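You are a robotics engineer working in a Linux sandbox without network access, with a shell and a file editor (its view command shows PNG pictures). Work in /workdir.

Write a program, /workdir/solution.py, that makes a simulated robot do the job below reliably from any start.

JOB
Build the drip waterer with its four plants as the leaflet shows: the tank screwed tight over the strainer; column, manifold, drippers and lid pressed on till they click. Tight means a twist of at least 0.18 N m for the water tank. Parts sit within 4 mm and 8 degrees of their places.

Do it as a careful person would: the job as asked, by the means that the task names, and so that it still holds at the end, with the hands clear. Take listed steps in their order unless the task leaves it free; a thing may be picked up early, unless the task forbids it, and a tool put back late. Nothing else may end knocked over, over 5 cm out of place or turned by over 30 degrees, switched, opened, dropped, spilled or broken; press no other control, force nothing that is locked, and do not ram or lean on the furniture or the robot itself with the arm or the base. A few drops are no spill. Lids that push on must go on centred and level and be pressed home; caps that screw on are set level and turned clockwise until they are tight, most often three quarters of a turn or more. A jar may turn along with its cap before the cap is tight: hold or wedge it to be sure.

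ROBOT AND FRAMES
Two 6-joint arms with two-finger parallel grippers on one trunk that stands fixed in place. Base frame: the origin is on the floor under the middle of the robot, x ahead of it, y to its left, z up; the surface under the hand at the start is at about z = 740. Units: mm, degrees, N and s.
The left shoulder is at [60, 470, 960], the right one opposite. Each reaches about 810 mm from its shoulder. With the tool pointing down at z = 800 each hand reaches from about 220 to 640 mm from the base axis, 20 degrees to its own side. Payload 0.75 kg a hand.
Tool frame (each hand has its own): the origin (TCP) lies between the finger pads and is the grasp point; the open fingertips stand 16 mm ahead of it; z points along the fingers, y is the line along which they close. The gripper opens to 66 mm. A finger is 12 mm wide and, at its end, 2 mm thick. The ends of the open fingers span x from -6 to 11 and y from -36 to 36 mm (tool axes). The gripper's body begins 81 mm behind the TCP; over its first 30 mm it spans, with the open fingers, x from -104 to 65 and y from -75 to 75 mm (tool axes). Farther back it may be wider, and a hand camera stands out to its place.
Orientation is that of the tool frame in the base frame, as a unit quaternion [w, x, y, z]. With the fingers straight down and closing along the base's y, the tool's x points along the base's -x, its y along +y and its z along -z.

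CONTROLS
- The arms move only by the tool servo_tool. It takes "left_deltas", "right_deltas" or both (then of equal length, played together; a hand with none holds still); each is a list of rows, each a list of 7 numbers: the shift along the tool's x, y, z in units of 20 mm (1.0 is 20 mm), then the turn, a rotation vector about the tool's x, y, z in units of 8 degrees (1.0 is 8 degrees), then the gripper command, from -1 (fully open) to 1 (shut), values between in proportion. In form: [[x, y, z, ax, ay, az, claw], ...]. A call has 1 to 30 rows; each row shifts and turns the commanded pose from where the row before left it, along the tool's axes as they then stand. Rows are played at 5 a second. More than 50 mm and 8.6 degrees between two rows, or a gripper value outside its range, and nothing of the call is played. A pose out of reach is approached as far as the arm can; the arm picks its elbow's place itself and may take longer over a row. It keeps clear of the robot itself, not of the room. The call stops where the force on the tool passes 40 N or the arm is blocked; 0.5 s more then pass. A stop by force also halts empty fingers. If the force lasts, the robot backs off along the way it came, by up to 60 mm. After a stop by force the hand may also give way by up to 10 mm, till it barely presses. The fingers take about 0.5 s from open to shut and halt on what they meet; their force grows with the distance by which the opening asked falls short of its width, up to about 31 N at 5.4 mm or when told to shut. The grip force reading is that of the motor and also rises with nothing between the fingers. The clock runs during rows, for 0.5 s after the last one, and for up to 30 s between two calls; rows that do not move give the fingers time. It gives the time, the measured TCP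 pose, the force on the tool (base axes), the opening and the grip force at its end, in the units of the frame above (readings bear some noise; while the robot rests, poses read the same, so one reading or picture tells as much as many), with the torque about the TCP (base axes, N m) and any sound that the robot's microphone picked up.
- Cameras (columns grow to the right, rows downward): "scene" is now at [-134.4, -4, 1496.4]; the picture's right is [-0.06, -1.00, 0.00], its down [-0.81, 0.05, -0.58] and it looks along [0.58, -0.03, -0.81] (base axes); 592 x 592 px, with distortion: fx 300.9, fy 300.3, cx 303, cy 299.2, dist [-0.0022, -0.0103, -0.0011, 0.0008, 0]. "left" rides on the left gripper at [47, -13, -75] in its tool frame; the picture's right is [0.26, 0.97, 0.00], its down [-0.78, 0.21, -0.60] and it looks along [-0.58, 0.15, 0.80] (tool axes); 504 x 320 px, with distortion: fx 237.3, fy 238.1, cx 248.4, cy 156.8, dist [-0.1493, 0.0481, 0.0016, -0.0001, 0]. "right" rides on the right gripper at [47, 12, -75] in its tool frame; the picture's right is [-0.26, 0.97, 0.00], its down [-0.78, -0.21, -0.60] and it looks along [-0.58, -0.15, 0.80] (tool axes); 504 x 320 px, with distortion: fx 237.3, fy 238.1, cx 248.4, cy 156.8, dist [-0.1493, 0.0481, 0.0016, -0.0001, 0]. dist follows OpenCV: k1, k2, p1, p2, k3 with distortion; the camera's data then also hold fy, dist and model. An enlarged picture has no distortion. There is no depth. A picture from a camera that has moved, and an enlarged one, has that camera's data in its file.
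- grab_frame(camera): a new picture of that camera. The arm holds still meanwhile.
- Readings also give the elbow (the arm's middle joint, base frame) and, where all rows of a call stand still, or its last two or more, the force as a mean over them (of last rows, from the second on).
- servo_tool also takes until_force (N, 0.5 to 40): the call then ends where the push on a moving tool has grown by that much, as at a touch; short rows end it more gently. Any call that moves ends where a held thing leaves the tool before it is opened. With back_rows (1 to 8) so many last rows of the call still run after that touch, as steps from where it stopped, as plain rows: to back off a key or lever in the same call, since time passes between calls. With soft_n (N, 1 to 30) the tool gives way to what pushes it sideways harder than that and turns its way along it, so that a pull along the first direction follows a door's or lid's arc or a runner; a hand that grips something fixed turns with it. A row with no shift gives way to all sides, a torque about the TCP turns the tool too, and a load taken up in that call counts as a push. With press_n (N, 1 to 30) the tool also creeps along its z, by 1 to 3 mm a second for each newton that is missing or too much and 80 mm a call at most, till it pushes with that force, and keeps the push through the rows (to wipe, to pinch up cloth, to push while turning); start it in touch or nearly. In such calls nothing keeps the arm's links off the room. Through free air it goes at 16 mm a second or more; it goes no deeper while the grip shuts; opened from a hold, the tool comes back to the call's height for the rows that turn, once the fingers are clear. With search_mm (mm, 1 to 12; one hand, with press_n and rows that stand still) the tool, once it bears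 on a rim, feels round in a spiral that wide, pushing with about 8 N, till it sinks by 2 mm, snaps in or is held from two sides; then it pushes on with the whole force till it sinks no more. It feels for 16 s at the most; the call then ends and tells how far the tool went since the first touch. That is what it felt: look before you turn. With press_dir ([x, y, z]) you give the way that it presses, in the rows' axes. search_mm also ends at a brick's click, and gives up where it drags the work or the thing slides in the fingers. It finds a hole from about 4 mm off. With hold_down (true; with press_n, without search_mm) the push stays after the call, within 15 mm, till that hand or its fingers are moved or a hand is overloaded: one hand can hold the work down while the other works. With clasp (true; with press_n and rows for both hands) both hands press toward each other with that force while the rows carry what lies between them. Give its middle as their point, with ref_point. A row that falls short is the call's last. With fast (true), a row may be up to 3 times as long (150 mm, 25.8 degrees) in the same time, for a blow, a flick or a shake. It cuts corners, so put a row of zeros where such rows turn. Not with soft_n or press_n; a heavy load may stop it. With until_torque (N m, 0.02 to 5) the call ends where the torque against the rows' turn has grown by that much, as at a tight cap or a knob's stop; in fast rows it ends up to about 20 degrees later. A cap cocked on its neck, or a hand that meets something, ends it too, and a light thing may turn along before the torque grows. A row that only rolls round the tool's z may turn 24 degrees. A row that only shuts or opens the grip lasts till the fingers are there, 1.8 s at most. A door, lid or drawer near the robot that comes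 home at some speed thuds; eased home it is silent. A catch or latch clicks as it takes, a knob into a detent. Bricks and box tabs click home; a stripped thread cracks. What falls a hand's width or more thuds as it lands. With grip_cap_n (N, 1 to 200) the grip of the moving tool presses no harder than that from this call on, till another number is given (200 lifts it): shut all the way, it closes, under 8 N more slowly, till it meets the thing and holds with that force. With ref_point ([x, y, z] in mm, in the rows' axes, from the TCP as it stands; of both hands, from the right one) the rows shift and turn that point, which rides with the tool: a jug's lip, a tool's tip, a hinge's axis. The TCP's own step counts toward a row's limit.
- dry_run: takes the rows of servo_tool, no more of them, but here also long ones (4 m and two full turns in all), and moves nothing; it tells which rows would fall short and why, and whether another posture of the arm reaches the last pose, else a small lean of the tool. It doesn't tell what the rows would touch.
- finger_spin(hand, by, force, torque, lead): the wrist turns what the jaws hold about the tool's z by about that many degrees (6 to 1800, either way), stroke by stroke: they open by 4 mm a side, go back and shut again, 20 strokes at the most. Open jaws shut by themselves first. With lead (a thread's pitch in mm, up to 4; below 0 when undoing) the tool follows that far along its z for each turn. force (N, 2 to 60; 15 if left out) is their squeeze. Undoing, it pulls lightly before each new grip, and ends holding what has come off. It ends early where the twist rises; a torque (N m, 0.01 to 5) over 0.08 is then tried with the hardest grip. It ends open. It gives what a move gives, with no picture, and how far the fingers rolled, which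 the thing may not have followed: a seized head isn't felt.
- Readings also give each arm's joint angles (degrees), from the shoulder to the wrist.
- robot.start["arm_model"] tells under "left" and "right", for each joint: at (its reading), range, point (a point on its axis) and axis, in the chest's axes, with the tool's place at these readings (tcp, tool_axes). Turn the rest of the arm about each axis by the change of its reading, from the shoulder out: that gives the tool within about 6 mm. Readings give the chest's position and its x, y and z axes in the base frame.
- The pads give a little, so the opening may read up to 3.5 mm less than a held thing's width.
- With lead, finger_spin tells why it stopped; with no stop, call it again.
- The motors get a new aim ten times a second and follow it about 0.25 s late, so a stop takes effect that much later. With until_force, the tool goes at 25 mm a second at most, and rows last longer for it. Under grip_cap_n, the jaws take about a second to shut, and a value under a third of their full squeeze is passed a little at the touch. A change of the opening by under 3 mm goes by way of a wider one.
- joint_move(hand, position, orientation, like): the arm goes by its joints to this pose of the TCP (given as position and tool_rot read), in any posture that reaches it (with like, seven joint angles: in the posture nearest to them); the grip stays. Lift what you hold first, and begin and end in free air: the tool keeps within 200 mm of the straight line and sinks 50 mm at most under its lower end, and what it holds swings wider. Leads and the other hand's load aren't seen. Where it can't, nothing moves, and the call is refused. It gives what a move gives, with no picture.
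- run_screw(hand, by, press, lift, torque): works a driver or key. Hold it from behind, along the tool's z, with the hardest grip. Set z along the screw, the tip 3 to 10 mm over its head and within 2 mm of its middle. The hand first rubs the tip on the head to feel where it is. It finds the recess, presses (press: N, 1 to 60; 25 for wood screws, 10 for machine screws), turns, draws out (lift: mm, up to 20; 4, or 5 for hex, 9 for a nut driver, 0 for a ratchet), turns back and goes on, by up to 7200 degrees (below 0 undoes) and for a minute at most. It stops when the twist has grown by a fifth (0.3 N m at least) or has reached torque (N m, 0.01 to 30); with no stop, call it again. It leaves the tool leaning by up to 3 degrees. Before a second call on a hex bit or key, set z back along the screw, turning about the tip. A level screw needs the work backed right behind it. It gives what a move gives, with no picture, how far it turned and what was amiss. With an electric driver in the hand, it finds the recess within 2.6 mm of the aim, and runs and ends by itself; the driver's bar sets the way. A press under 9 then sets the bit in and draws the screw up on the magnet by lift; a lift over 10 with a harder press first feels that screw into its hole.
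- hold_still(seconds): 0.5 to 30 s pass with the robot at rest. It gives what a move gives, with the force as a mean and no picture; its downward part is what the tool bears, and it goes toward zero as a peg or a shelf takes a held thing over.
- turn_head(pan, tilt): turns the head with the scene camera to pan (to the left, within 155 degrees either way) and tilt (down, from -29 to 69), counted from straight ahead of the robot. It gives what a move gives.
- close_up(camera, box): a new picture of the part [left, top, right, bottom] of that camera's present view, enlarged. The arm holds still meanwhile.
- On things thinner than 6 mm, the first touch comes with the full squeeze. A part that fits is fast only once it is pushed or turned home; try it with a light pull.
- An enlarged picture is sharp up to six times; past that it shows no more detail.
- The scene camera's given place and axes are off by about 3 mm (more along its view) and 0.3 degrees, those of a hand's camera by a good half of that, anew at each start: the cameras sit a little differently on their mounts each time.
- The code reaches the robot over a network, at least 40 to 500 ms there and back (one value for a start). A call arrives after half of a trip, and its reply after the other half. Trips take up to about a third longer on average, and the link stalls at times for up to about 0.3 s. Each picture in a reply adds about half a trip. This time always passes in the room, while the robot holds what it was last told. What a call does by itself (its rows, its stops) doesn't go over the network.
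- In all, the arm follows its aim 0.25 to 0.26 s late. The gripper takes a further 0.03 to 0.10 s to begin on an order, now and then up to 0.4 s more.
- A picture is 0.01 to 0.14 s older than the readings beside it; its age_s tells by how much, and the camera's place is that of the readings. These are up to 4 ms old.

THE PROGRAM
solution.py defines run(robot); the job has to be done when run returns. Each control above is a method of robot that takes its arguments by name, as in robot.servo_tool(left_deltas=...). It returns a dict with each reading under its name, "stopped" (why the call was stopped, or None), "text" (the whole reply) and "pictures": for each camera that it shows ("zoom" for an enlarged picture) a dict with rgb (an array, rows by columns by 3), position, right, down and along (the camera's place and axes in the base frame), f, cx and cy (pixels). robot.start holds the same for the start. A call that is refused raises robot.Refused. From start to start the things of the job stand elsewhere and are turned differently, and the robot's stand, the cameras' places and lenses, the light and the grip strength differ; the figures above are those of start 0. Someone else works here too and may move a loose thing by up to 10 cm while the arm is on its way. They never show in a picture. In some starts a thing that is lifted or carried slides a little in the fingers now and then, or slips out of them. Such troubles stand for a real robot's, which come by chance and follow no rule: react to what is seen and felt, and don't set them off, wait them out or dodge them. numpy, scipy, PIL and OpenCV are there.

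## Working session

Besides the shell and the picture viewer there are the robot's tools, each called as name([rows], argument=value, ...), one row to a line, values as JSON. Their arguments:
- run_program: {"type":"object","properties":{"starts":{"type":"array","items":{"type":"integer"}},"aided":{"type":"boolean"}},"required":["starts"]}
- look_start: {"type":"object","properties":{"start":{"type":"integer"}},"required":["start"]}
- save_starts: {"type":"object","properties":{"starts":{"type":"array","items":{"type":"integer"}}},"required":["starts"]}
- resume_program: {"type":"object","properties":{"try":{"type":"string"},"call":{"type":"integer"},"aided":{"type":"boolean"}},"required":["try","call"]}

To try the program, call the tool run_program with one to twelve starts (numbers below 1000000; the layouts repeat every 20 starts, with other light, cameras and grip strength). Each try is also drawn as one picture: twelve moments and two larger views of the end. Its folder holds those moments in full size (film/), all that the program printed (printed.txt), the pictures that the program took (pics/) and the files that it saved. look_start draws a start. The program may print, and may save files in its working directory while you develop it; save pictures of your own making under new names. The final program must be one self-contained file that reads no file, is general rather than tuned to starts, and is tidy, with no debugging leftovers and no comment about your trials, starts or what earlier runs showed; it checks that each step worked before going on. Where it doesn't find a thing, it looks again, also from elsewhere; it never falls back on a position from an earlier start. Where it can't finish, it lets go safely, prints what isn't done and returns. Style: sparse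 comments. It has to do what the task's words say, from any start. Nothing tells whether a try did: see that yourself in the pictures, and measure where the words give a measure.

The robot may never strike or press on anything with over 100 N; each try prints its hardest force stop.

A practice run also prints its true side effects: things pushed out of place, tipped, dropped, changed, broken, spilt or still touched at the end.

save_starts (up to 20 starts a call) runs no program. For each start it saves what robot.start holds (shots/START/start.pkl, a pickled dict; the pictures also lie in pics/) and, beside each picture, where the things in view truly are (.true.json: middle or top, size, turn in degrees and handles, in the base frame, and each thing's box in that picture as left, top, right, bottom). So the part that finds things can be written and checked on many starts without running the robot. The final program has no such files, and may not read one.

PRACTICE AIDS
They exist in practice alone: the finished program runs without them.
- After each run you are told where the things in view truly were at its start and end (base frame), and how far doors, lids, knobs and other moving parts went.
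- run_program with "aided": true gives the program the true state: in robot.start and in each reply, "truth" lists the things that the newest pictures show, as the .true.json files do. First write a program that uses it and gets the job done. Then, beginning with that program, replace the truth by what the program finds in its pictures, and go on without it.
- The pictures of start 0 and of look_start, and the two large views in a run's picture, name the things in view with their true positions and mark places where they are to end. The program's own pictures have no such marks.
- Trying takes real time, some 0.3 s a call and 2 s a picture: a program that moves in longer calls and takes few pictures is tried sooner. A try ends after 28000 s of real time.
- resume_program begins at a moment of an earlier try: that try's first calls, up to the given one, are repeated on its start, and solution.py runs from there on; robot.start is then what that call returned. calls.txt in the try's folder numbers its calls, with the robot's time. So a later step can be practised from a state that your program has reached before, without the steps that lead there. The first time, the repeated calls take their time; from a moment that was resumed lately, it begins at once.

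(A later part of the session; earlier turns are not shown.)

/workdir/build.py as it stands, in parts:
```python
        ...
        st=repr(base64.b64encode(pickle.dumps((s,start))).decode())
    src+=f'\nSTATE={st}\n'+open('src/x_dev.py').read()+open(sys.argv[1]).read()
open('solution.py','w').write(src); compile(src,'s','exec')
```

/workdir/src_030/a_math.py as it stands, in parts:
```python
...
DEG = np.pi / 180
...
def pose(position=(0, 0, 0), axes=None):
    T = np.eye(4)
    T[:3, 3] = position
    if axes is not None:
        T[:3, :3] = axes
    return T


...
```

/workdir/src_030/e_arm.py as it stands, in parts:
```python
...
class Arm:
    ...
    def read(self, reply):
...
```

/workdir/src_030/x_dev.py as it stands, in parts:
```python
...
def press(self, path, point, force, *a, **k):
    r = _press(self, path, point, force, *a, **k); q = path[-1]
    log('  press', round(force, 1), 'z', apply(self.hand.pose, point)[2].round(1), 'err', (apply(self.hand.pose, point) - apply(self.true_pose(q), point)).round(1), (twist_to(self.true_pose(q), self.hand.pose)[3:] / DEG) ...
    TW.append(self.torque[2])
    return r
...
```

```bash
cd /workdir && cat src/e_arm.py
```

```text
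# -------------------------------------------------------------------- arms

JOINTS = [0, 1, 3, 4, 5, 6]
OPEN, EMPTY = 66.0, 2.0
REACH = 588.0          # from shoulder to wrist
DECK = (185.0, 858.0)  # the robot's platform, ahead and up
LEAST_BEND = 10 * DEG
JOINT_STEP = np.array([8, 8, 9, 12, 9, 12]) * DEG
LEAST_MOVE = np.array([0.025, 0.04, 0.06, 0.15, 0.08, 0.2]) * DEG
STIFFNESS = np.array([1.5, 3.5, 5.5, 1.0, 2.4, 0.4]) / DEG  # N m per radian


class Arm:
    """One soft arm, steered by the true pose of its hand.

    Friction lets each joint rest anywhere in a band round its command, so a joint
    is commanded to the band's edge to move and to its middle to stay.
    """

    def __init__(self, job, side):
        self.job, self.side = job, side
        start = job.robot.start
        model = start["arm_model"][side]
        chest = pose(start["chest position"], Rotation.from_matrix(np.array(start["chest axes"]).T).as_matrix())
        self.zero = np.array(model["at"])[JOINTS] * DEG
        self.limits = 0.99 * np.array(model["range"])[JOINTS].T * DEG
        self.points = apply(chest, np.array(model["point"])[JOINTS])
        self.axes = unit(np.array(model["axis"])[JOINTS] @ chest[:3, :3].T)
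        self.tool = chest @ pose(model["tcp"], Rotation.from_matrix(np.array(model["tool_axes"]).T).as_matrix())
        self.shoulder = self.points[1]
        self.parked = pose([340, self.shoulder[1], 1010], leaning(0, 0))
        self.wrist = apply(inverse(self.tool), self.points[4])
        self.q, self.opening = self.zero, OPEN
        self.errors = np.zeros(self.error_terms(self.q).shape[1])
        self.doubt = np.eye(len(self.errors))
        self.hand = Body(side + " hand")
        self.links = [Body("link", Shape().block(-30, 38, 330, 38)) for _ in range(2)]
        self.read(start)
        self.command = self.forward(self.q)[0]
        self.camera = Body(side, None, inverse(self.command) @ camera_pose(start["pictures"][side]), self.hand)
        self.trim = np.zeros((6, 2))
        self.trim_doubt = (0.4 * self.band(self.q)[1][:, None, None]) ** 2 * np.eye(2)
        self.held = None

    def forward(self, q):
        """Tool pose, Jacobian, and a point on each joint's axis."""
        T, axes, points = np.eye(4), [], []
        for axis, point, angle in zip(self.axes, self.points, q - self.zero):
            axes.append(T[:3, :3] @ axis)
            points.append(apply(T, point))
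            R = rot(axis * angle)
            T = T @ pose(point - R @ point, R)
        T, axes, points = T @ self.tool, np.array(axes), np.array(points)
        return T, np.r_[np.cross(axes, T[:3, 3] - points).T, axes.T], points

    def gravity(self, q):
        """Rough torque of the links' weight about each joint, in N m."""
        T, J, p = self.forward(q)
        links = ((1, 8.0, 0.3 * p[1] + 0.7 * p[2]), (2, 3.5, (p[2] + p[3]) / 2),
                 (3, 4.0, (p[3] + p[4]) / 2), (5, 7.0, apply(T, [-10, 0, -110])))
        return sum((J[3:].T * np.cross(middle - p, -weight * UP)).sum(1) * (np.arange(6) <= last)
                   for last, weight, middle in links) / 1000

    def error_terms(self, q):
        """The hand's twist for one deviation of each cause: zeros, sag, scale, tool, mount, lengths, scatter."""
        T, J, p = self.forward(q)
        R, zero, one = T[:3, :3], np.zeros((3, 3)), np.eye(3)
        return np.hstack([
            J * DEG * [0.5, 1.0, 1.5, 1.5, 2.0, 1.5],
            J * DEG * self.gravity(q) * [0, 0.08, 0.4, 1.5, 1.5, 1.5],
            J * (q - self.zero) * 0.004,
            np.block([[2.0 * R, zero], [zero, DEG * R]]),
            np.block([[3.0 * one, 0.5 * DEG * np.cross(one, T[:3, 3] - p[1]).T], [zero, 0.5 * DEG * one]]),
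            np.r_[unit(p[[2, 4]] - p[[1, 2]]).T, zero[:, :2]],
            np.diag([0.4] * 3 + [0.12 * DEG] * 3)])

    def true_pose(self, q):
        return nudged(self.forward(q)[0], self.error_terms(q) @ self.errors)

    def uncertainty(self):
        """Covariance of the hand's pose before a new look, which forgets the last look's scatter."""
        self.doubt[-6:], self.doubt[:, -6:] = 0, 0
        self.doubt[-6:, -6:] = np.eye(6)
        self.errors[-6:] = 0
        self.hand.local = self.true_pose(self.q)
        H = self.error_terms(self.q)
        return H @ self.doubt @ H.T

    def learn(self, prior, posterior):
        """Takes over what a fit found out about the hand's pose."""
        gain = self.doubt @ self.error_terms(self.q).T @ np.linalg.inv(prior)
        self.errors = self.errors + gain @ twist_to(self.true_pose(self.q), self.hand.pose)
        self.doubt = self.doubt - gain @ (prior - posterior) @ gain.T
        self.doubt += 0.002 * (np.eye(len(self.doubt)) - self.doubt)

    def read(self, reply):
        w, x, y, z = reply[self.side + "_tool_rot"]
        seen = pose(reply[self.side + "_position"], Rotation.from_quat([x, y, z, w]).as_matrix())
        q = np.array(reply[self.side + "_joint angles"])[JOINTS] * DEG
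        T, J, joints = self.forward(q)
        weight = np.array([0.01] * 3 + [1.0] * 3)
        self.q = q + np.linalg.lstsq(np.r_[J * weight[:, None], np.eye(6)],
                                     np.r_[twist_to(T, seen) * weight, np.zeros(6)], rcond=None)[0]
        self.gap = reply[self.side + "_finger_gap"]
        self.force = np.array(reply.get(self.side + "_mean force", reply[self.side + "_force"]), float)
        self.torque = np.array(reply[self.side + "_torque"], float)
        self.hand.local, self.hand.shape = self.true_pose(self.q), hand_shape(self.side, round(self.gap))
        for link, a, b in zip(self.links, joints[[1, 2]], joints[[2, 4]]):
            along, across = unit(b - a), J[3:, 1]
            link.local = pose(a, np.c_[np.cross(across, along), across, along])

    def heading_to(self, point):
        return np.arctan2(point[1] - self.shoulder[1], point[0] - self.shoulder[0]) / DEG

    def stretch(self, T):
        return norm(apply(T, self.wrist) - self.shoulder)

    def within_reach(self, T):
        """T, drawn level towards the shoulder if it lies too far out."""
        x, y, z = apply(T, self.wrist) - self.shoulder
        share = np.sqrt(np.clip((REACH ** 2 - z * z) / (x * x + y * y), 0, 1))
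        return shifted(T, (share - 1) * np.array([x, y, 0]))

    def posture(self, T):
        """The readings for a tool pose, with the elbow up and the wrist bent forward."""
        upper, fore = self.points[2] - self.shoulder, self.points[4] - self.points[2]
        a, b = norm(upper), norm(fore)

        def angles(v):
            c = min(norm(v), a + b - 0.1)
            rise = np.arctan2(v[2], norm(v[:2])) + np.arccos((a * a + c * c - b * b) / (2 * a * c))
            elbow = np.arccos((c * c - a * a - b * b) / (2 * a * b))
            return np.array([np.arctan2(v[1], v[0]) * self.axes[0, 2], -rise, elbow])

        q = self.zero[:3] + angles(apply(T, self.wrist) - self.shoulder) - angles(upper + fore)
        straight, J, _ = self.forward(np.r_[q, 0, 0, 0])
        roll, pitch, spin = J[3:, 3:].T
        frame = np.c_[roll, pitch, np.cross(roll, pitch)]
        M = frame.T @ T[:3, :3] @ straight[:3, :3].T @ frame
        return np.r_[q, np.arctan2(M[1, 0], -M[2, 0]), np.arccos(np.clip(M[0, 0], -1, 1)),
                     np.arctan2(M[0, 1], M[0, 2]) * (roll @ spin)]

    def solve(self, T):
        """The joint readings at which the hand truly is at T."""
        q, weight = self.posture(T), np.array([0.005] * 3 + [1.0] * 3)
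        for _ in range(3):
            aim = nudged(T, -self.error_terms(q) @ self.errors)
            q = self.posture(aim)
        for _ in range(3):
            now, J, _ = self.forward(q)
            miss = twist_to(now, aim) * weight
            q = q + damped(J * weight[:, None], miss, 0.01)
        if norm(miss) > 0.005:
            raise Trouble(f"the {self.side} arm cannot reach {T[:3, 3].round()}")
        return q

    def band(self, q):
        """Middle and half width of the band in which each joint rests round its command."""
        load = self.gravity(q)
        middle = load * [0, 0.195, 0.11, 0.6, 0.35, 0] * DEG
        half = (np.array([0.14, 0.6, 0.15, 0.18, 0.24, 0.22]) + abs(load) * [0, 0.075, 0.09, 0, 0, 0]) * DEG
        return middle + self.trim[:, 0], np.maximum(half + self.trim[:, 1], 0.2 * half)

    def commanded(self, q, way):
        middle, half = self.band(q)
        return q - middle + way * half

    def rows_to(self, T):
        twist = twist_to(self.command, T)
        n = int(max(norm(twist[:3]) / 48, norm(twist[3:]) / DEG / 8.2)) + 1
        rows, claw = [], float(np.clip(1 - 2 * self.opening / OPEN, -1, 1))
        for _ in range(n):
            back = self.command[:3, :3].T
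            rows.append([*map(float, back @ twist[:3] / n / 20), *map(float, back @ twist[3:] / n / DEG / 8), claw])
            self.command = nudged(self.command, twist / n)
        return rows

    def play(self, commands):
        rows = [row for q in commands for row in self.rows_to(self.forward(q)[0])]
        for k in range(0, len(rows), 30):
            reply = self.job.call("servo_tool", **{self.side + "_deltas": rows[k:k + 30]})
            if reply["stopped"] or "out of reach" in reply["text"]:
                self.resync()
                raise Trouble(f"the {self.side} arm was stopped: {reply['stopped'] or 'out of reach'}")
            if self.held and self.gap < EMPTY:
                raise Trouble(f"the {self.held.name} slipped out")

    def resync(self):
        """Rows are relative to the last command, so give the robot one that is known."""
        q = self.commanded(self.q, 0)
        self.command = T = self.forward(q)[0]
        try:
            self.job.call("joint_move", hand=self.side, position=T[:3, 3].tolist(),
                          orientation=np.roll(Rotation.from_matrix(T[:3, :3]).as_quat(), 1).tolist(),
                          like=np.insert(q / DEG, 2, 0).tolist())
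        except self.job.robot.Refused:
            self.command = self.forward(self.q)[0]

    def follow(self, path, free=True):
        """Takes the joints along a path; in free air, learns where the friction band lies."""
        start, steps = self.q, np.diff([self.q] + path, axis=0)
        ways = np.sign(steps) * (abs(steps).sum(0) > LEAST_MOVE)
        commands = [self.commanded(q, way) for q, way in zip(path, ways)]
        self.play(commands + commands[-1:] * 2 + [self.commanded(path[-1], 0.3 * ways[-1])])
        if free:
            self.learn_band(start, path[-1], ways[-1])

    def learn_band(self, start, aim, way):
        half, far = self.band(aim)[1], min(norm(aim - start) / (30 * DEG), 1)
        stuck = (way * (self.q - start) < 0.02 * DEG)
        miss = np.clip(self.q - aim - 0.04 * DEG * way * stuck, -0.7 * DEG, 0.7 * DEG)
        noise = 0.05 * DEG + (0.05 + 0.1 * far) * half
        noise[[3, 5]] *= 2 / max(abs(np.sin(aim[4])), 0.05)
        for k in range(6):
            self.trim_doubt[k] += (0.012 * DEG + 0.12 * far * half[k]) ** 2 * np.diag([1, 0.4])
            if way[k]:
                h = np.array([1, -way[k]])
                gain = self.trim_doubt[k] @ h / (h @ self.trim_doubt[k] @ h + noise[k] ** 2)
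                self.trim[k] += gain * miss[k]
                self.trim_doubt[k] -= np.outer(gain, h @ self.trim_doubt[k])

    def line(self, start, goal, step):
        """Postures that take the TCP straight to the goal and the wrist round its singular posture."""
        s = np.linspace(0, 1, 400)
        change = goal - start
        squeeze = min(1, 170 * DEG / max(abs(change[3]), 1e-6))
        wrist = (1 - s) * start[4] + s * goal[4] * np.exp(1j * squeeze * change[3])
        dense = start + np.outer(s, change) + np.outer(np.angle(wrist) / squeeze - s * change[3], [0, 0, 0, 1, 0, -1])
        dense[:, 4] = np.maximum(abs(wrist), LEAST_BEND)
        dense = dense.clip(*self.limits)
        here = self.forward(start)[0]
        twist = twist_to(here, self.forward(goal)[0])
        steady = max(norm(twist[:3]) / step, norm(twist[3:]) / DEG / 6.5, 0.1) / len(s)
        rows = np.r_[0, np.maximum((abs(np.diff(dense, axis=0)) / JOINT_STEP).max(1), steady).cumsum()]
        t = np.linspace(0, 1, int(1.3 * rows[-1]) + 2)[1:]
        path = []
        for share in np.interp((0.4 * t + 0.6 * t * t * (3 - 2 * t)) * rows[-1], rows, s):
            q = np.array([np.interp(share, s, joint) for joint in dense.T])
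            for _ in range(5):
                T, J, _ = self.forward(q)
                q[:3] += damped(J[:3, :3], here[:3, 3] + share * twist[:3] - T[:3, 3], 25)
            path.append(q)
        return path

    def path_through(self, poses, step=30.0):
        path = [self.q]
        for T in poses:
            path += self.line(path[-1], self.solve(T), step)
        return path[1:]

    def move(self, *poses, step=30.0, free=True):
        self.follow(self.path_through(poses, step), free)

    def settle(self, T, point=(0, 0, 0), within=0.7, height=3.0, tries=5):
        """Trims the joints till a point of the hand is where T puts it."""
        aim = apply(T, point)
        for _ in range(tries):
            here = self.true_pose(self.q)
            miss, turn = aim - apply(here, point), twist_to(here, T)[3:]
            if norm(turn) > (0.6 + within / 2) * DEG:
                self.move(T, step=10)
            elif norm(miss[:2]) > within or abs(miss[2]) > height:
                miss[2] *= abs(miss[2]) > height / 2
                J = self.forward(self.q)[1]
                rate = J[:3, :3] + np.cross(J[3:, :3].T, here[:3, :3] @ point).T
                self.follow([self.q + np.r_[0.9 * np.linalg.solve(rate, miss), 0, 0, 0]])
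            else:
                return

    def press(self, path, point, force):
        """Follows a path while a point of the hand bears straight down."""
        T, J, _ = self.forward(path[-1])
        push = -force * UP
        torque = J.T @ np.r_[push, np.cross(T[:3, :3] @ point, push)] / 1000
        ways = np.clip(np.diff([self.q] + path, axis=0) / LEAST_MOVE, -1, 1)
        commands = [self.commanded(q, way) + torque / STIFFNESS for q, way in zip(path, ways)]
        self.play(commands + commands[-1:])

    def grip(self, opening):
        self.opening = opening
        self.job.call("servo_tool", **{self.side + "_deltas": self.rows_to(self.command) * 4})
```

```bash
cd /workdir && python - <<'E'
s=open('src/x_dev.py').read()
s=s.replace("'F', self.force.round(0), self.torque[2], 'gap', self.gap)\n    TW","'F', self.force.round(0), self.torque[2], 'gap', self.gap, 'M', self.torque[:2], 'head', round(np.arctan2(self.hand.pose[1,2], self.hand.pose[0,2]) / DEG, 1))\n    TW")
open('src/x_dev.py','w').write(s)
E
cat m9.py; python build.py m9.py; grep -l "pop" runs/*/log.txt | while read f; do echo $f; grep -n "pop" $f | cut -c1-160; done
```

```text
runs/019_start2/log.txt
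502:[582] !! servo_tool 1014.9 ['heard: pop']
runs/019_start3/log.txt
521:[604] !! servo_tool 1277.4 ['heard: pop']
runs/019_start5/log.txt
451:[531] !! servo_tool 1059.5 ['heard: pop', 'stopped in row 5 (right hand): the torque grew by the amount asked; the commanded pose is now the measured one']
runs/023_start15/log.txt
2484:[1146] !! servo_tool 2660.4 ['heard: pop', 'stops so far: 4, the hardest at 40 N']
runs/024_start20/log.txt
305:[307] !! servo_tool 605.8 ['heard: pop']
runs/030_start31/log.txt
503:[421] !! servo_tool 740.4 ['heard: pop']
```

run_program(starts=[42])

```text
start 42: the program ran to its end; ended at 1208 s after 716 calls; force stops 0; side effects: none; picture: runs/032_start42/film.png
truly, at the start (base frame, mm): potted jade plant middle [475.0, 350.0, 783.0], turned -90.0 degrees; potted jade plant middle [475.0, 270.0, 783.0], turned -90.0 degrees; potted jade plant middle [575.0, 350.0, 783.0], turned -90.0 degrees; potted jade plant middle [575.0, 270.0, 783.0], turned -90.0 degrees; yellow strainer middle [380.0, -435.0, 778.0], turned -97.0 degrees; square column middle [525.0, 195.0, 797.0], turned -90.0 degrees; cross manifold middle [541.0, -394.0, 768.0], turned -97.0 degrees; red dripper middle [404.0, -236.0, 772.0], turned -97.0 degrees; red dripper middle [398.0, -286.0, 772.0], turned -97.0 degrees; red dripper middle [392.0, -335.0, 772.0], turned -97.0 degrees; red dripper middle [386.0, -385.0, 772.0], turned -97.0 degrees; water tank middle [613.0, -262.0, 789.0], turned -97.0 degrees; tank lid middle [494.0, -247.0, 763.0], turned -97.0 degrees; waterer parts board middle [501.0, -349.0, 758.0], turned -97.0 degrees; waterer base middle [525.0, -15.0, 757.0], turned -90.0 degrees
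truly, at the end (base frame, mm): potted jade plant middle [524.0, -85.0, 786.0], turned -36.0 degrees; potted jade plant middle [595.0, -15.0, 786.0], turned -85.0 degrees; potted jade plant middle [455.0, -15.0, 786.0], turned -65.0 degrees; potted jade plant middle [527.0, 55.0, 786.0], turned -50.0 degrees; yellow strainer middle [525.0, -14.0, 875.0], turned -107.0 degrees; square column middle [525.0, -15.0, 802.0], turned 179.0 degrees; cross manifold middle [525.0, -15.0, 855.0], turned -91.0 degrees; red dripper middle [455.0, -14.0, 858.0], turned -37.0 degrees; red dripper middle [524.0, -85.0, 858.0], turned -38.0 degrees; red dripper middle [525.0, 55.0, 858.0], turned -117.0 degrees; water tank middle [525.0, -15.0, 903.0], turned -39.0 degrees; tank lid middle [525.0, -15.0, 949.0], turned -109.0 degrees; waterer parts board middle [501.0, -349.0, 758.0], turned -97.0 degrees; waterer pot board middle [525.0, 270.0, 754.0], turned -90.0 degrees
```

```bash
cd /workdir && grep -n "pop\|TROUBLE\|FEEL" runs/032_start42/log.txt | cut -c1-200; n=$(grep -n "CHECKPOINT tank" runs/032_start42/log.txt | cut -d: -f1); m=$(grep -n "CHECKPOINT lid" runs/032_start42/log.txt | cut -d: -f1); sed -n "${n},${m}p" runs/032_start42/log.txt | grep -v "FIT\|confirm" | cut -c1-170 | head -70
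```

```text
586:[605] FEEL False [ 0.   -0.02  0.01 -0.12 -0.25 -0.14 -0.06 -0.06  0.01]
599:[619] FEEL False [ 0.04 -0.07  0.02  0.02 -0.01 -0.03  0.06  0.08]
613:[634] FEEL False [-0.02  0.05  0.01  0.02  0.04  0.02  0.05 -0.02]
629:[651] FEEL False [ 0.04 -0.01 -0.01  0.02  0.04  0.04 -0.01 -0.02]
644:[667] FEEL True [ 0.02 -0.07 -0.04  0.05  0.15  0.2   0.23  0.24  0.28  0.34]
[454] CHECKPOINT tank
[454] PLAN tank right w53 c0.5 [ 616. -263.  802.] head -10 lean 45 q [ 29.  41.  91. -67.  27. 102.] cost 0.3 -> [526. -16. 916.] head 40 lean 45 q [ 46.  35.  77. -10. 
[455]   mv r 17 [ 577.6 -255.2  866.8] err [0.2 0.7 0.6][-0.  -0.1 -0. ] q [ 33.  29.  98. -60.  31.  96.] F [4. 3. 1.] gap 66.0
[456]   mv l 2 [384.1  94.7 997.3] err [-0.9  0.6  0.1][ 0.1 -0.  -0.1] q [49.  8. 99. -2. 43.  6.] F [-1.  3. -5.] gap 66.0
[459]   mv r 7 [ 613.9 -262.   841.8] err [-1.2  0.6 -0.4][-0.1  0.1  0.1] q [ 29.  36.  91. -59.  29.  93.] F [-1. -2.  1.] gap 66.0
[461]   mv r 13 [ 615.8 -262.6  802.1] err [ 0.6 -0.  -0.2][-0.1  0.2  0.1] q [ 29.  41.  90. -67.  27. 101.] F [-4. -0. -0.] gap 66.0
[463] GRASP tank [  90.1 -247.  -114. ][  0.   -0.  -49.7] inhand [0. 0. 0.][0. 0. 0.] crown [-0.5  0.2  0. ][ 0.   0.  -0.4] t 792.0
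[464]   mv r 14 [ 616.8 -262.   832.2] err [0.7 0.4 0.1][ 0.1 -0.2  0. ] q [ 29.  38.  90. -61.  28.  96.] F [ 5.  2. -4.] gap 53.0
[465]   mv r 18 [526.4 -15.5 964.4] err [ 0.2  0.5 -0.7][-0.1 -0.1  0.1] q [46. 32. 72. -7. 29. 17.] F [7. 9. 3.] gap 53.0
[468] INSPECT tank [-1.1  0.7 48.9][ 0.2 -0.   0.1] inhand [ 0.   0.9 -0.7][-0.2 -0.1  0.2] crown [-0.4  0.2  0. ][ 0.   0.  -0.4] t 801.0
[469]   mv r 5 [526.6 -17.3 949.3] err [-0.6 -1.2 -1.3][-0.1  0.3 -0.3] q [46. 33. 74. -8. 27. 18.] F [-9. -9. -3.] gap 53.0
[470]   mv r 1 [526.9 -15.7 947.6] err [-0.3  0.5 -1.6][-0.1  0.1  0.3] q [46. 33. 73. -7. 27. 18.] F [-6. -6. -2.] gap 53.0
[472] INSPECT tank [-0.3  0.2 32.3][-0.1  0.3  0.1] inhand [ 0.   1.  -0.7][-0.2 -0.   0.2] crown [-0.4  0.2  0. ][ 0.   0.  -0.2] t 806.6
[472] ALIGN tank [-0.3  0.2 32.3][-0.1  0.3  0.1] inhand [ 0.   1.  -0.7][-0.2 -0.   0.2] crown [-0.4  0.2  0. ][ 0.   0.  -0.2] t 806.6
[473]   press 0.0 z 942.3 err [0.8 0.4 2. ] [ 0.4 -0.  -0.2] F [-1. -1.  4.] -0.04 gap 53.0 M [-0.13  0.12] head 39.4
[474]   press 0.0 z 937.0 err [ 0.1  0.2 -1.3] [-0.1  0.1  0.1] F [ 1. -2.  4.] 0.01 gap 53.0 M [0.04 0.  ] head 39.5
[475]   press 0 z 933.2 err [0.3 0.6 0.2] [-0.   0.   0.1] F [4. 4. 6.] -0.07 gap 53.0 M [-0.23  0.4 ] head 39.4
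[476]   press 0 z 929.7 err [0.3 0.9 0.5] [-0.1  0.1  0.2] F [2. 2. 5.] -0.09 gap 53.0 M [-0.26  0.39] head 39.5
[477]   press 0 z 927.8 err [0.4 1.  2.2] [ 0.2 -0.1  0.2] F [2. 0. 4.] -0.05 gap 53.0 M [-0.12  0.2 ] head 39.6
[478]   press 0.0 z 923.9 err [0.4 0.5 0. ] [ 0.1 -0.1  0.1] F [3. 3. 5.] -0.1 gap 53.0 M [-0.29  0.33] head 39.5
[479]   press 0 z 921.4 err [0.7 0.2 1.5] [ 0.1 -0.1  0.1] F [2. 2. 8.] -0.1 gap 53.0 M [-0.4   0.51] head 39.5
[480]   press 0.0 z 921.3 err [0.8 0.3 3.9] [ 0.2 -0.2  0. ] F [ 2.  1. 10.] -0.08 gap 53.0 M [-0.41  0.54] head 39.4
[481]   press 2.5 z 921.2 err [0.7 0.2 3.9] [ 0.3 -0.3 -0. ] F [-10. -12.   7.] 0.05 gap 53.0 M [0.24 0.  ] head 39.4
[481] LOWER tank [0.9 0.5 9.2][ 0.3 -0.3 -0. ] inhand [ 0.   1.  -0.7][-0.2 -0.   0.2] crown [-0.4  0.2  0. ][ 0.   0.  -0.2] t 821.3
[482]   press 1.5 z 921.5 err [-0.  -0.1  0.2] [-0.  -0.  -0.2] F [-3. -3.  0.] 0.06 gap 53.0 M [ 0.39 -0.05] head 39.1
[484]   mv r 9 [527.3 -15.2 979.5] err [-0.2 -0.5 -0.3][-0.1 -0.2 -0. ] q [46. 31. 71. -7. 31. 17.] F [-5. -5. -6.] gap 66.0
[486] INSPECT tank [0.  0.1 9.4][ 0.1 -0.1 -0. ] inhand  crown [-0.4  0.1  0. ][ 0.   0.  -0.1] t 827.0
[487]   mv r 10 [525.9 -14.1 980.3] err [-0.8  2.3  1. ][-0.  -0.2  0.2] q [ 37.  36.  62.  37.  46. -48.] F [-0.  1.  0.] gap 66.0
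[488]   mv r 10 [526.4 -16.  926.6] err [-0.2  0.5  1.1][ 0.2 -0.2  0.1] q [ 36.  39.  68.  42.  39. -56.] F [3. 2. 1.] gap 66.0
[490] INSPECT tank [0.1 0.1 9.3][ 0.1  0.  -0. ] inhand  crown [-0.4  0.1  0. ][ 0.   0.  -0.1] t 834.5
[491]   mv r 1 [526.7 -16.3 927.5] err [0.  0.2 2.1][ 0.1 -0.  -0.2] q [ 36.  39.  68.  42.  40. -55.] F [-12.  -8.  -1.] gap 66.0
[493]   press 3 z 922.9 err [ 0.6  0.3 -1.3] [ 0.2 -0.1 -0.1] F [-12. -17.   5.] 0.28 gap 53.0 M [0.3  0.05] head 14.0
[494]   press 1.5 z 923.2 err [0.1 0.  0.3] [-0. -0. -0.] F [-3. -5. -0.] 0.26 gap 53.0 M [ 0.26 -0.13] head 13.9
[497] INSPECT tank [-0.2 -0.1  8.9][ 0.   0.2 -0. ] inhand  crown [-0.4  0.1  0. ][ 0.   0.  -0.1] t 845.2
[498]   mv r 14 [526.5 -14.7 924.7] err [-0.3  1.7 -0.2][ 0.1 -0.3  0.2] q [ 36.  39.  68.  42.  39. -56.] F [11.  9.  2.] gap 66.0
[499]   mv r 1 [526.4 -16.6 922.3] err [-0.4 -0.4 -2.4][-0.3 -0.1  0. ] q [ 36.  39.  68.  42.  39. -56.] F [ 2.  2. -4.] gap 66.0
[501]   press 3 z 918.1 err [ 0.5 -0.3 -1. ] [ 0.2 -0.  -0.2] F [-12. -18.   3.] 0.26 gap 53.0 M [0.32 0.02] head 13.8
[502]   press 1.5 z 918.4 err [ 0.  -0.   0.3] [-0.1  0.1 -0.2] F [ -8. -10.   0.] 0.28 gap 53.0 M [ 0.36 -0.34] head 13.6
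[505] INSPECT tank [-0.3 -0.   8.5][-0.   0.1  0. ] inhand  crown [-0.4  0.1  0. ][ 0.  0. -0.] t 860.1
[506]   mv r 14 [527.4 -15.9 924.5] err [ 0.5  0.5 -0. ][-0.  -0.1 -0. ] q [ 36.  39.  68.  42.  39. -56.] F [-10.  -6.  -3.] gap 66.0
[507]   mv r 1 [527.9 -16.  924.7] err [1.  0.3 0.2][ 0.  -0.3 -0.1] q [ 36.  39.  68.  42.  39. -56.] F [16. 10. -1.] gap 66.0
[508]   mv r 1 [527.2 -16.5 925.3] err [ 0.3 -0.2  0.6][ 0.  -0.2  0.1] q [ 36.  39.  68.  42.  39. -56.] F [-0.  0. -4.] gap 66.0
[510]   press 3 z 921.1 err [ 0.3 -0.3 -0.8] [ 0.  -0.2  0. ] F [-11. -17.   3.] 0.27 gap 53.0 M [ 0.38 -0.07] head 13.9
[511]   press 1.5 z 921.4 err [-0.   0.1  0.3] [-0. -0. -0.] F [-3. -5.  0.] 0.28 gap 53.0 M [ 0.34 -0.21] head 13.9
[514] INSPECT tank [-0.1  0.1  8. ][ 0.2 -0.3 -0. ] inhand  crown [-0.4  0.   0. ][ 0.   0.  -0.1] t 876.6
[515]   mv r 14 [526.6 -16.4 925.5] err [-0.2 -0.1  1.4][-0.2 -0.1 -0.1] q [ 36.  39.  68.  42.  39. -55.] F [-16. -10.  -2.] gap 66.0
[517]   press 3 z 921.1 err [ 0.5 -0.3 -1.1] [ 0.  -0.1 -0.3] F [-14. -18.   3.] 0.19 gap 53.0 M [ 0.26 -0.12] head 13.8
[518]   press 1.5 z 921.3 err [ 0.1 -0.1  0.3] [-0.   0.1 -0. ] F [-1. -1. -0.] -0.06 gap 53.0 M [-0.05 -0.04] head 13.7
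[521] INSPECT tank [-0.2  0.   7.4][-0.   0.1  0. ] inhand  crown [-0.4  0.   0. ][ 0.  0. -0.] t 890.2
[522]   mv r 14 [527.1 -17.  921.7] err [ 0.3 -0.6 -1.7][-0.2  0.1  0. ] q [ 36.  39.  68.  42.  39. -56.] F [-0. -1.  0.] gap 66.0
[523]   mv r 1 [526.7 -16.1 924.3] err [-0.   0.3  1. ][ 0.  -0.3  0.1] q [ 36.  39.  68.  42.  39. -56.] F [10.  7. -1.] gap 66.0
[525]   press 3 z 919.9 err [ 0.6 -0.8 -1. ] [ 0.  -0.2  0.1] F [-12. -15.   4.] 0.3 gap 53.0 M [ 0.31 -0.04] head 14.4
[526]   press 1.5 z 920.2 err [ 0.2 -0.1  0.3] [-0.   0.  -0.1] F [ 9. 12.  3.] -0.28 gap 53.0 M [-0.27  0.31] head 14.2
[529] INSPECT tank [-0.2  0.1  7. ][ 0.2 -0.3  0. ] inhand  crown [-0.4  0.   0. ][ 0.  0. -0.] t 905.0
[530]   mv r 14 [526.7 -17.5 921.7] err [-0.  -1.1 -1.4][-0.1 -0.2  0.1] q [ 36.  39.  68.  43.  39. -57.] F [-14.  -9.  -2.] gap 66.0
[531]   mv r 1 [527.8 -17.  920.4] err [ 1.1 -0.5 -1.2][-0.2  0.1 -0.1] q [ 36.  39.  68.  42.  39. -56.] F [-15. -11.  -2.] gap 66.0
[532]   mv r 1 [526.4 -16.  922.5] err [-0.4  0.5 -0.2][ 0.1 -0.1  0.3] q [ 36.  39.  68.  43.  39. -57.] F [ 8.  6. -2.] gap 66.0
[534]   press 3 z 917.9 err [ 0.5 -0.5 -1.2] [ 0.2 -0.  -0.1] F [-11. -17.   3.] 0.3 gap 53.0 M [ 0.36 -0.17] head 14.3
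[535]   press 1.5 z 918.1 err [ 0.1 -0.1  0.2] [-0.1 -0.  -0.1] F [-1. -2. -1.] 0.08 gap 53.0 M [ 0.12 -0.04] head 14.1
[538] INSPECT tank [-0.3  0.1  6.5][ 0.1 -0.  -0. ] inhand  crown [-0.4  0.   0. ][ 0.  0. -0.] t 921.4
[539]   mv r 14 [526.2 -16.4 922.3] err [-0.5 -0.1 -0.2][-0.  -0.2  0.2] q [ 36.  39.  68.  43.  39. -57.] F [-7. -3. -1.] gap 66.0
[541]   press 3 z 918.2 err [ 0.7 -0.7 -1.1] [ 0.2  0.  -0.1] F [-10. -16.   2.] 0.26 gap 53.0 M [ 0.41 -0.04] head 14.6
[542]   press 1.5 z 918.3 err [ 0.1 -0.1  0.1] [-0.  0. -0.] F [2. 4. 0.] 0.05 gap 53.0 M [ 0.   -0.06] head 14.5
[545] INSPECT tank [-0.3  0.1  6. ][ 0.1 -0.  -0. ] inhand  crown [-0.4  0.   0. ][ 0.  0. -0.] t 935.2
[546]   mv r 14 [525.6 -16.6 922.3] err [-1.  -0.3  0.3][-0.2  0.2  0.1] q [ 36.  39.  68.  42.  40. -56.] F [-16. -10.  -2.] gap 66.0
[547]   mv r 1 [526.4 -16.7 922.9] err [-0.1 -0.3  0.6][ 0.1 -0.  -0. ] q [ 36.  39.  68.  42.  40. -56.] F [-9. -6. -2.] gap 66.0
[549]   press 3 z 918.5 err [ 0.2 -0.5 -1. ] [ 0.2 -0.1 -0.2] F [-11. -16.   4.] 0.24 gap 53.0 M [0.31 0.06] head 14.4
[550]   press 1.5 z 918.7 err [ 0.1 -0.1  0.2] [-0.1 -0.1 -0. ] F [-3. -4.  0.] 0.18 gap 53.0 M [ 0.2  -0.13] head 14.3
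[553] INSPECT tank [-0.1  0.1  5.5][ 0.2 -0.3 -0. ] inhand  crown [-0.4  0.1  0. ][ 0.  0. -0.] t 950.1
[554]   mv r 14 [526.7 -17.1 920.6] err [ 0.1 -0.7 -0.9][-0.1  0.1 -0. ] q [ 36.  39.  68.  42.  39. -56.] F [-12.  -9.  -3.] gap 66.0
```

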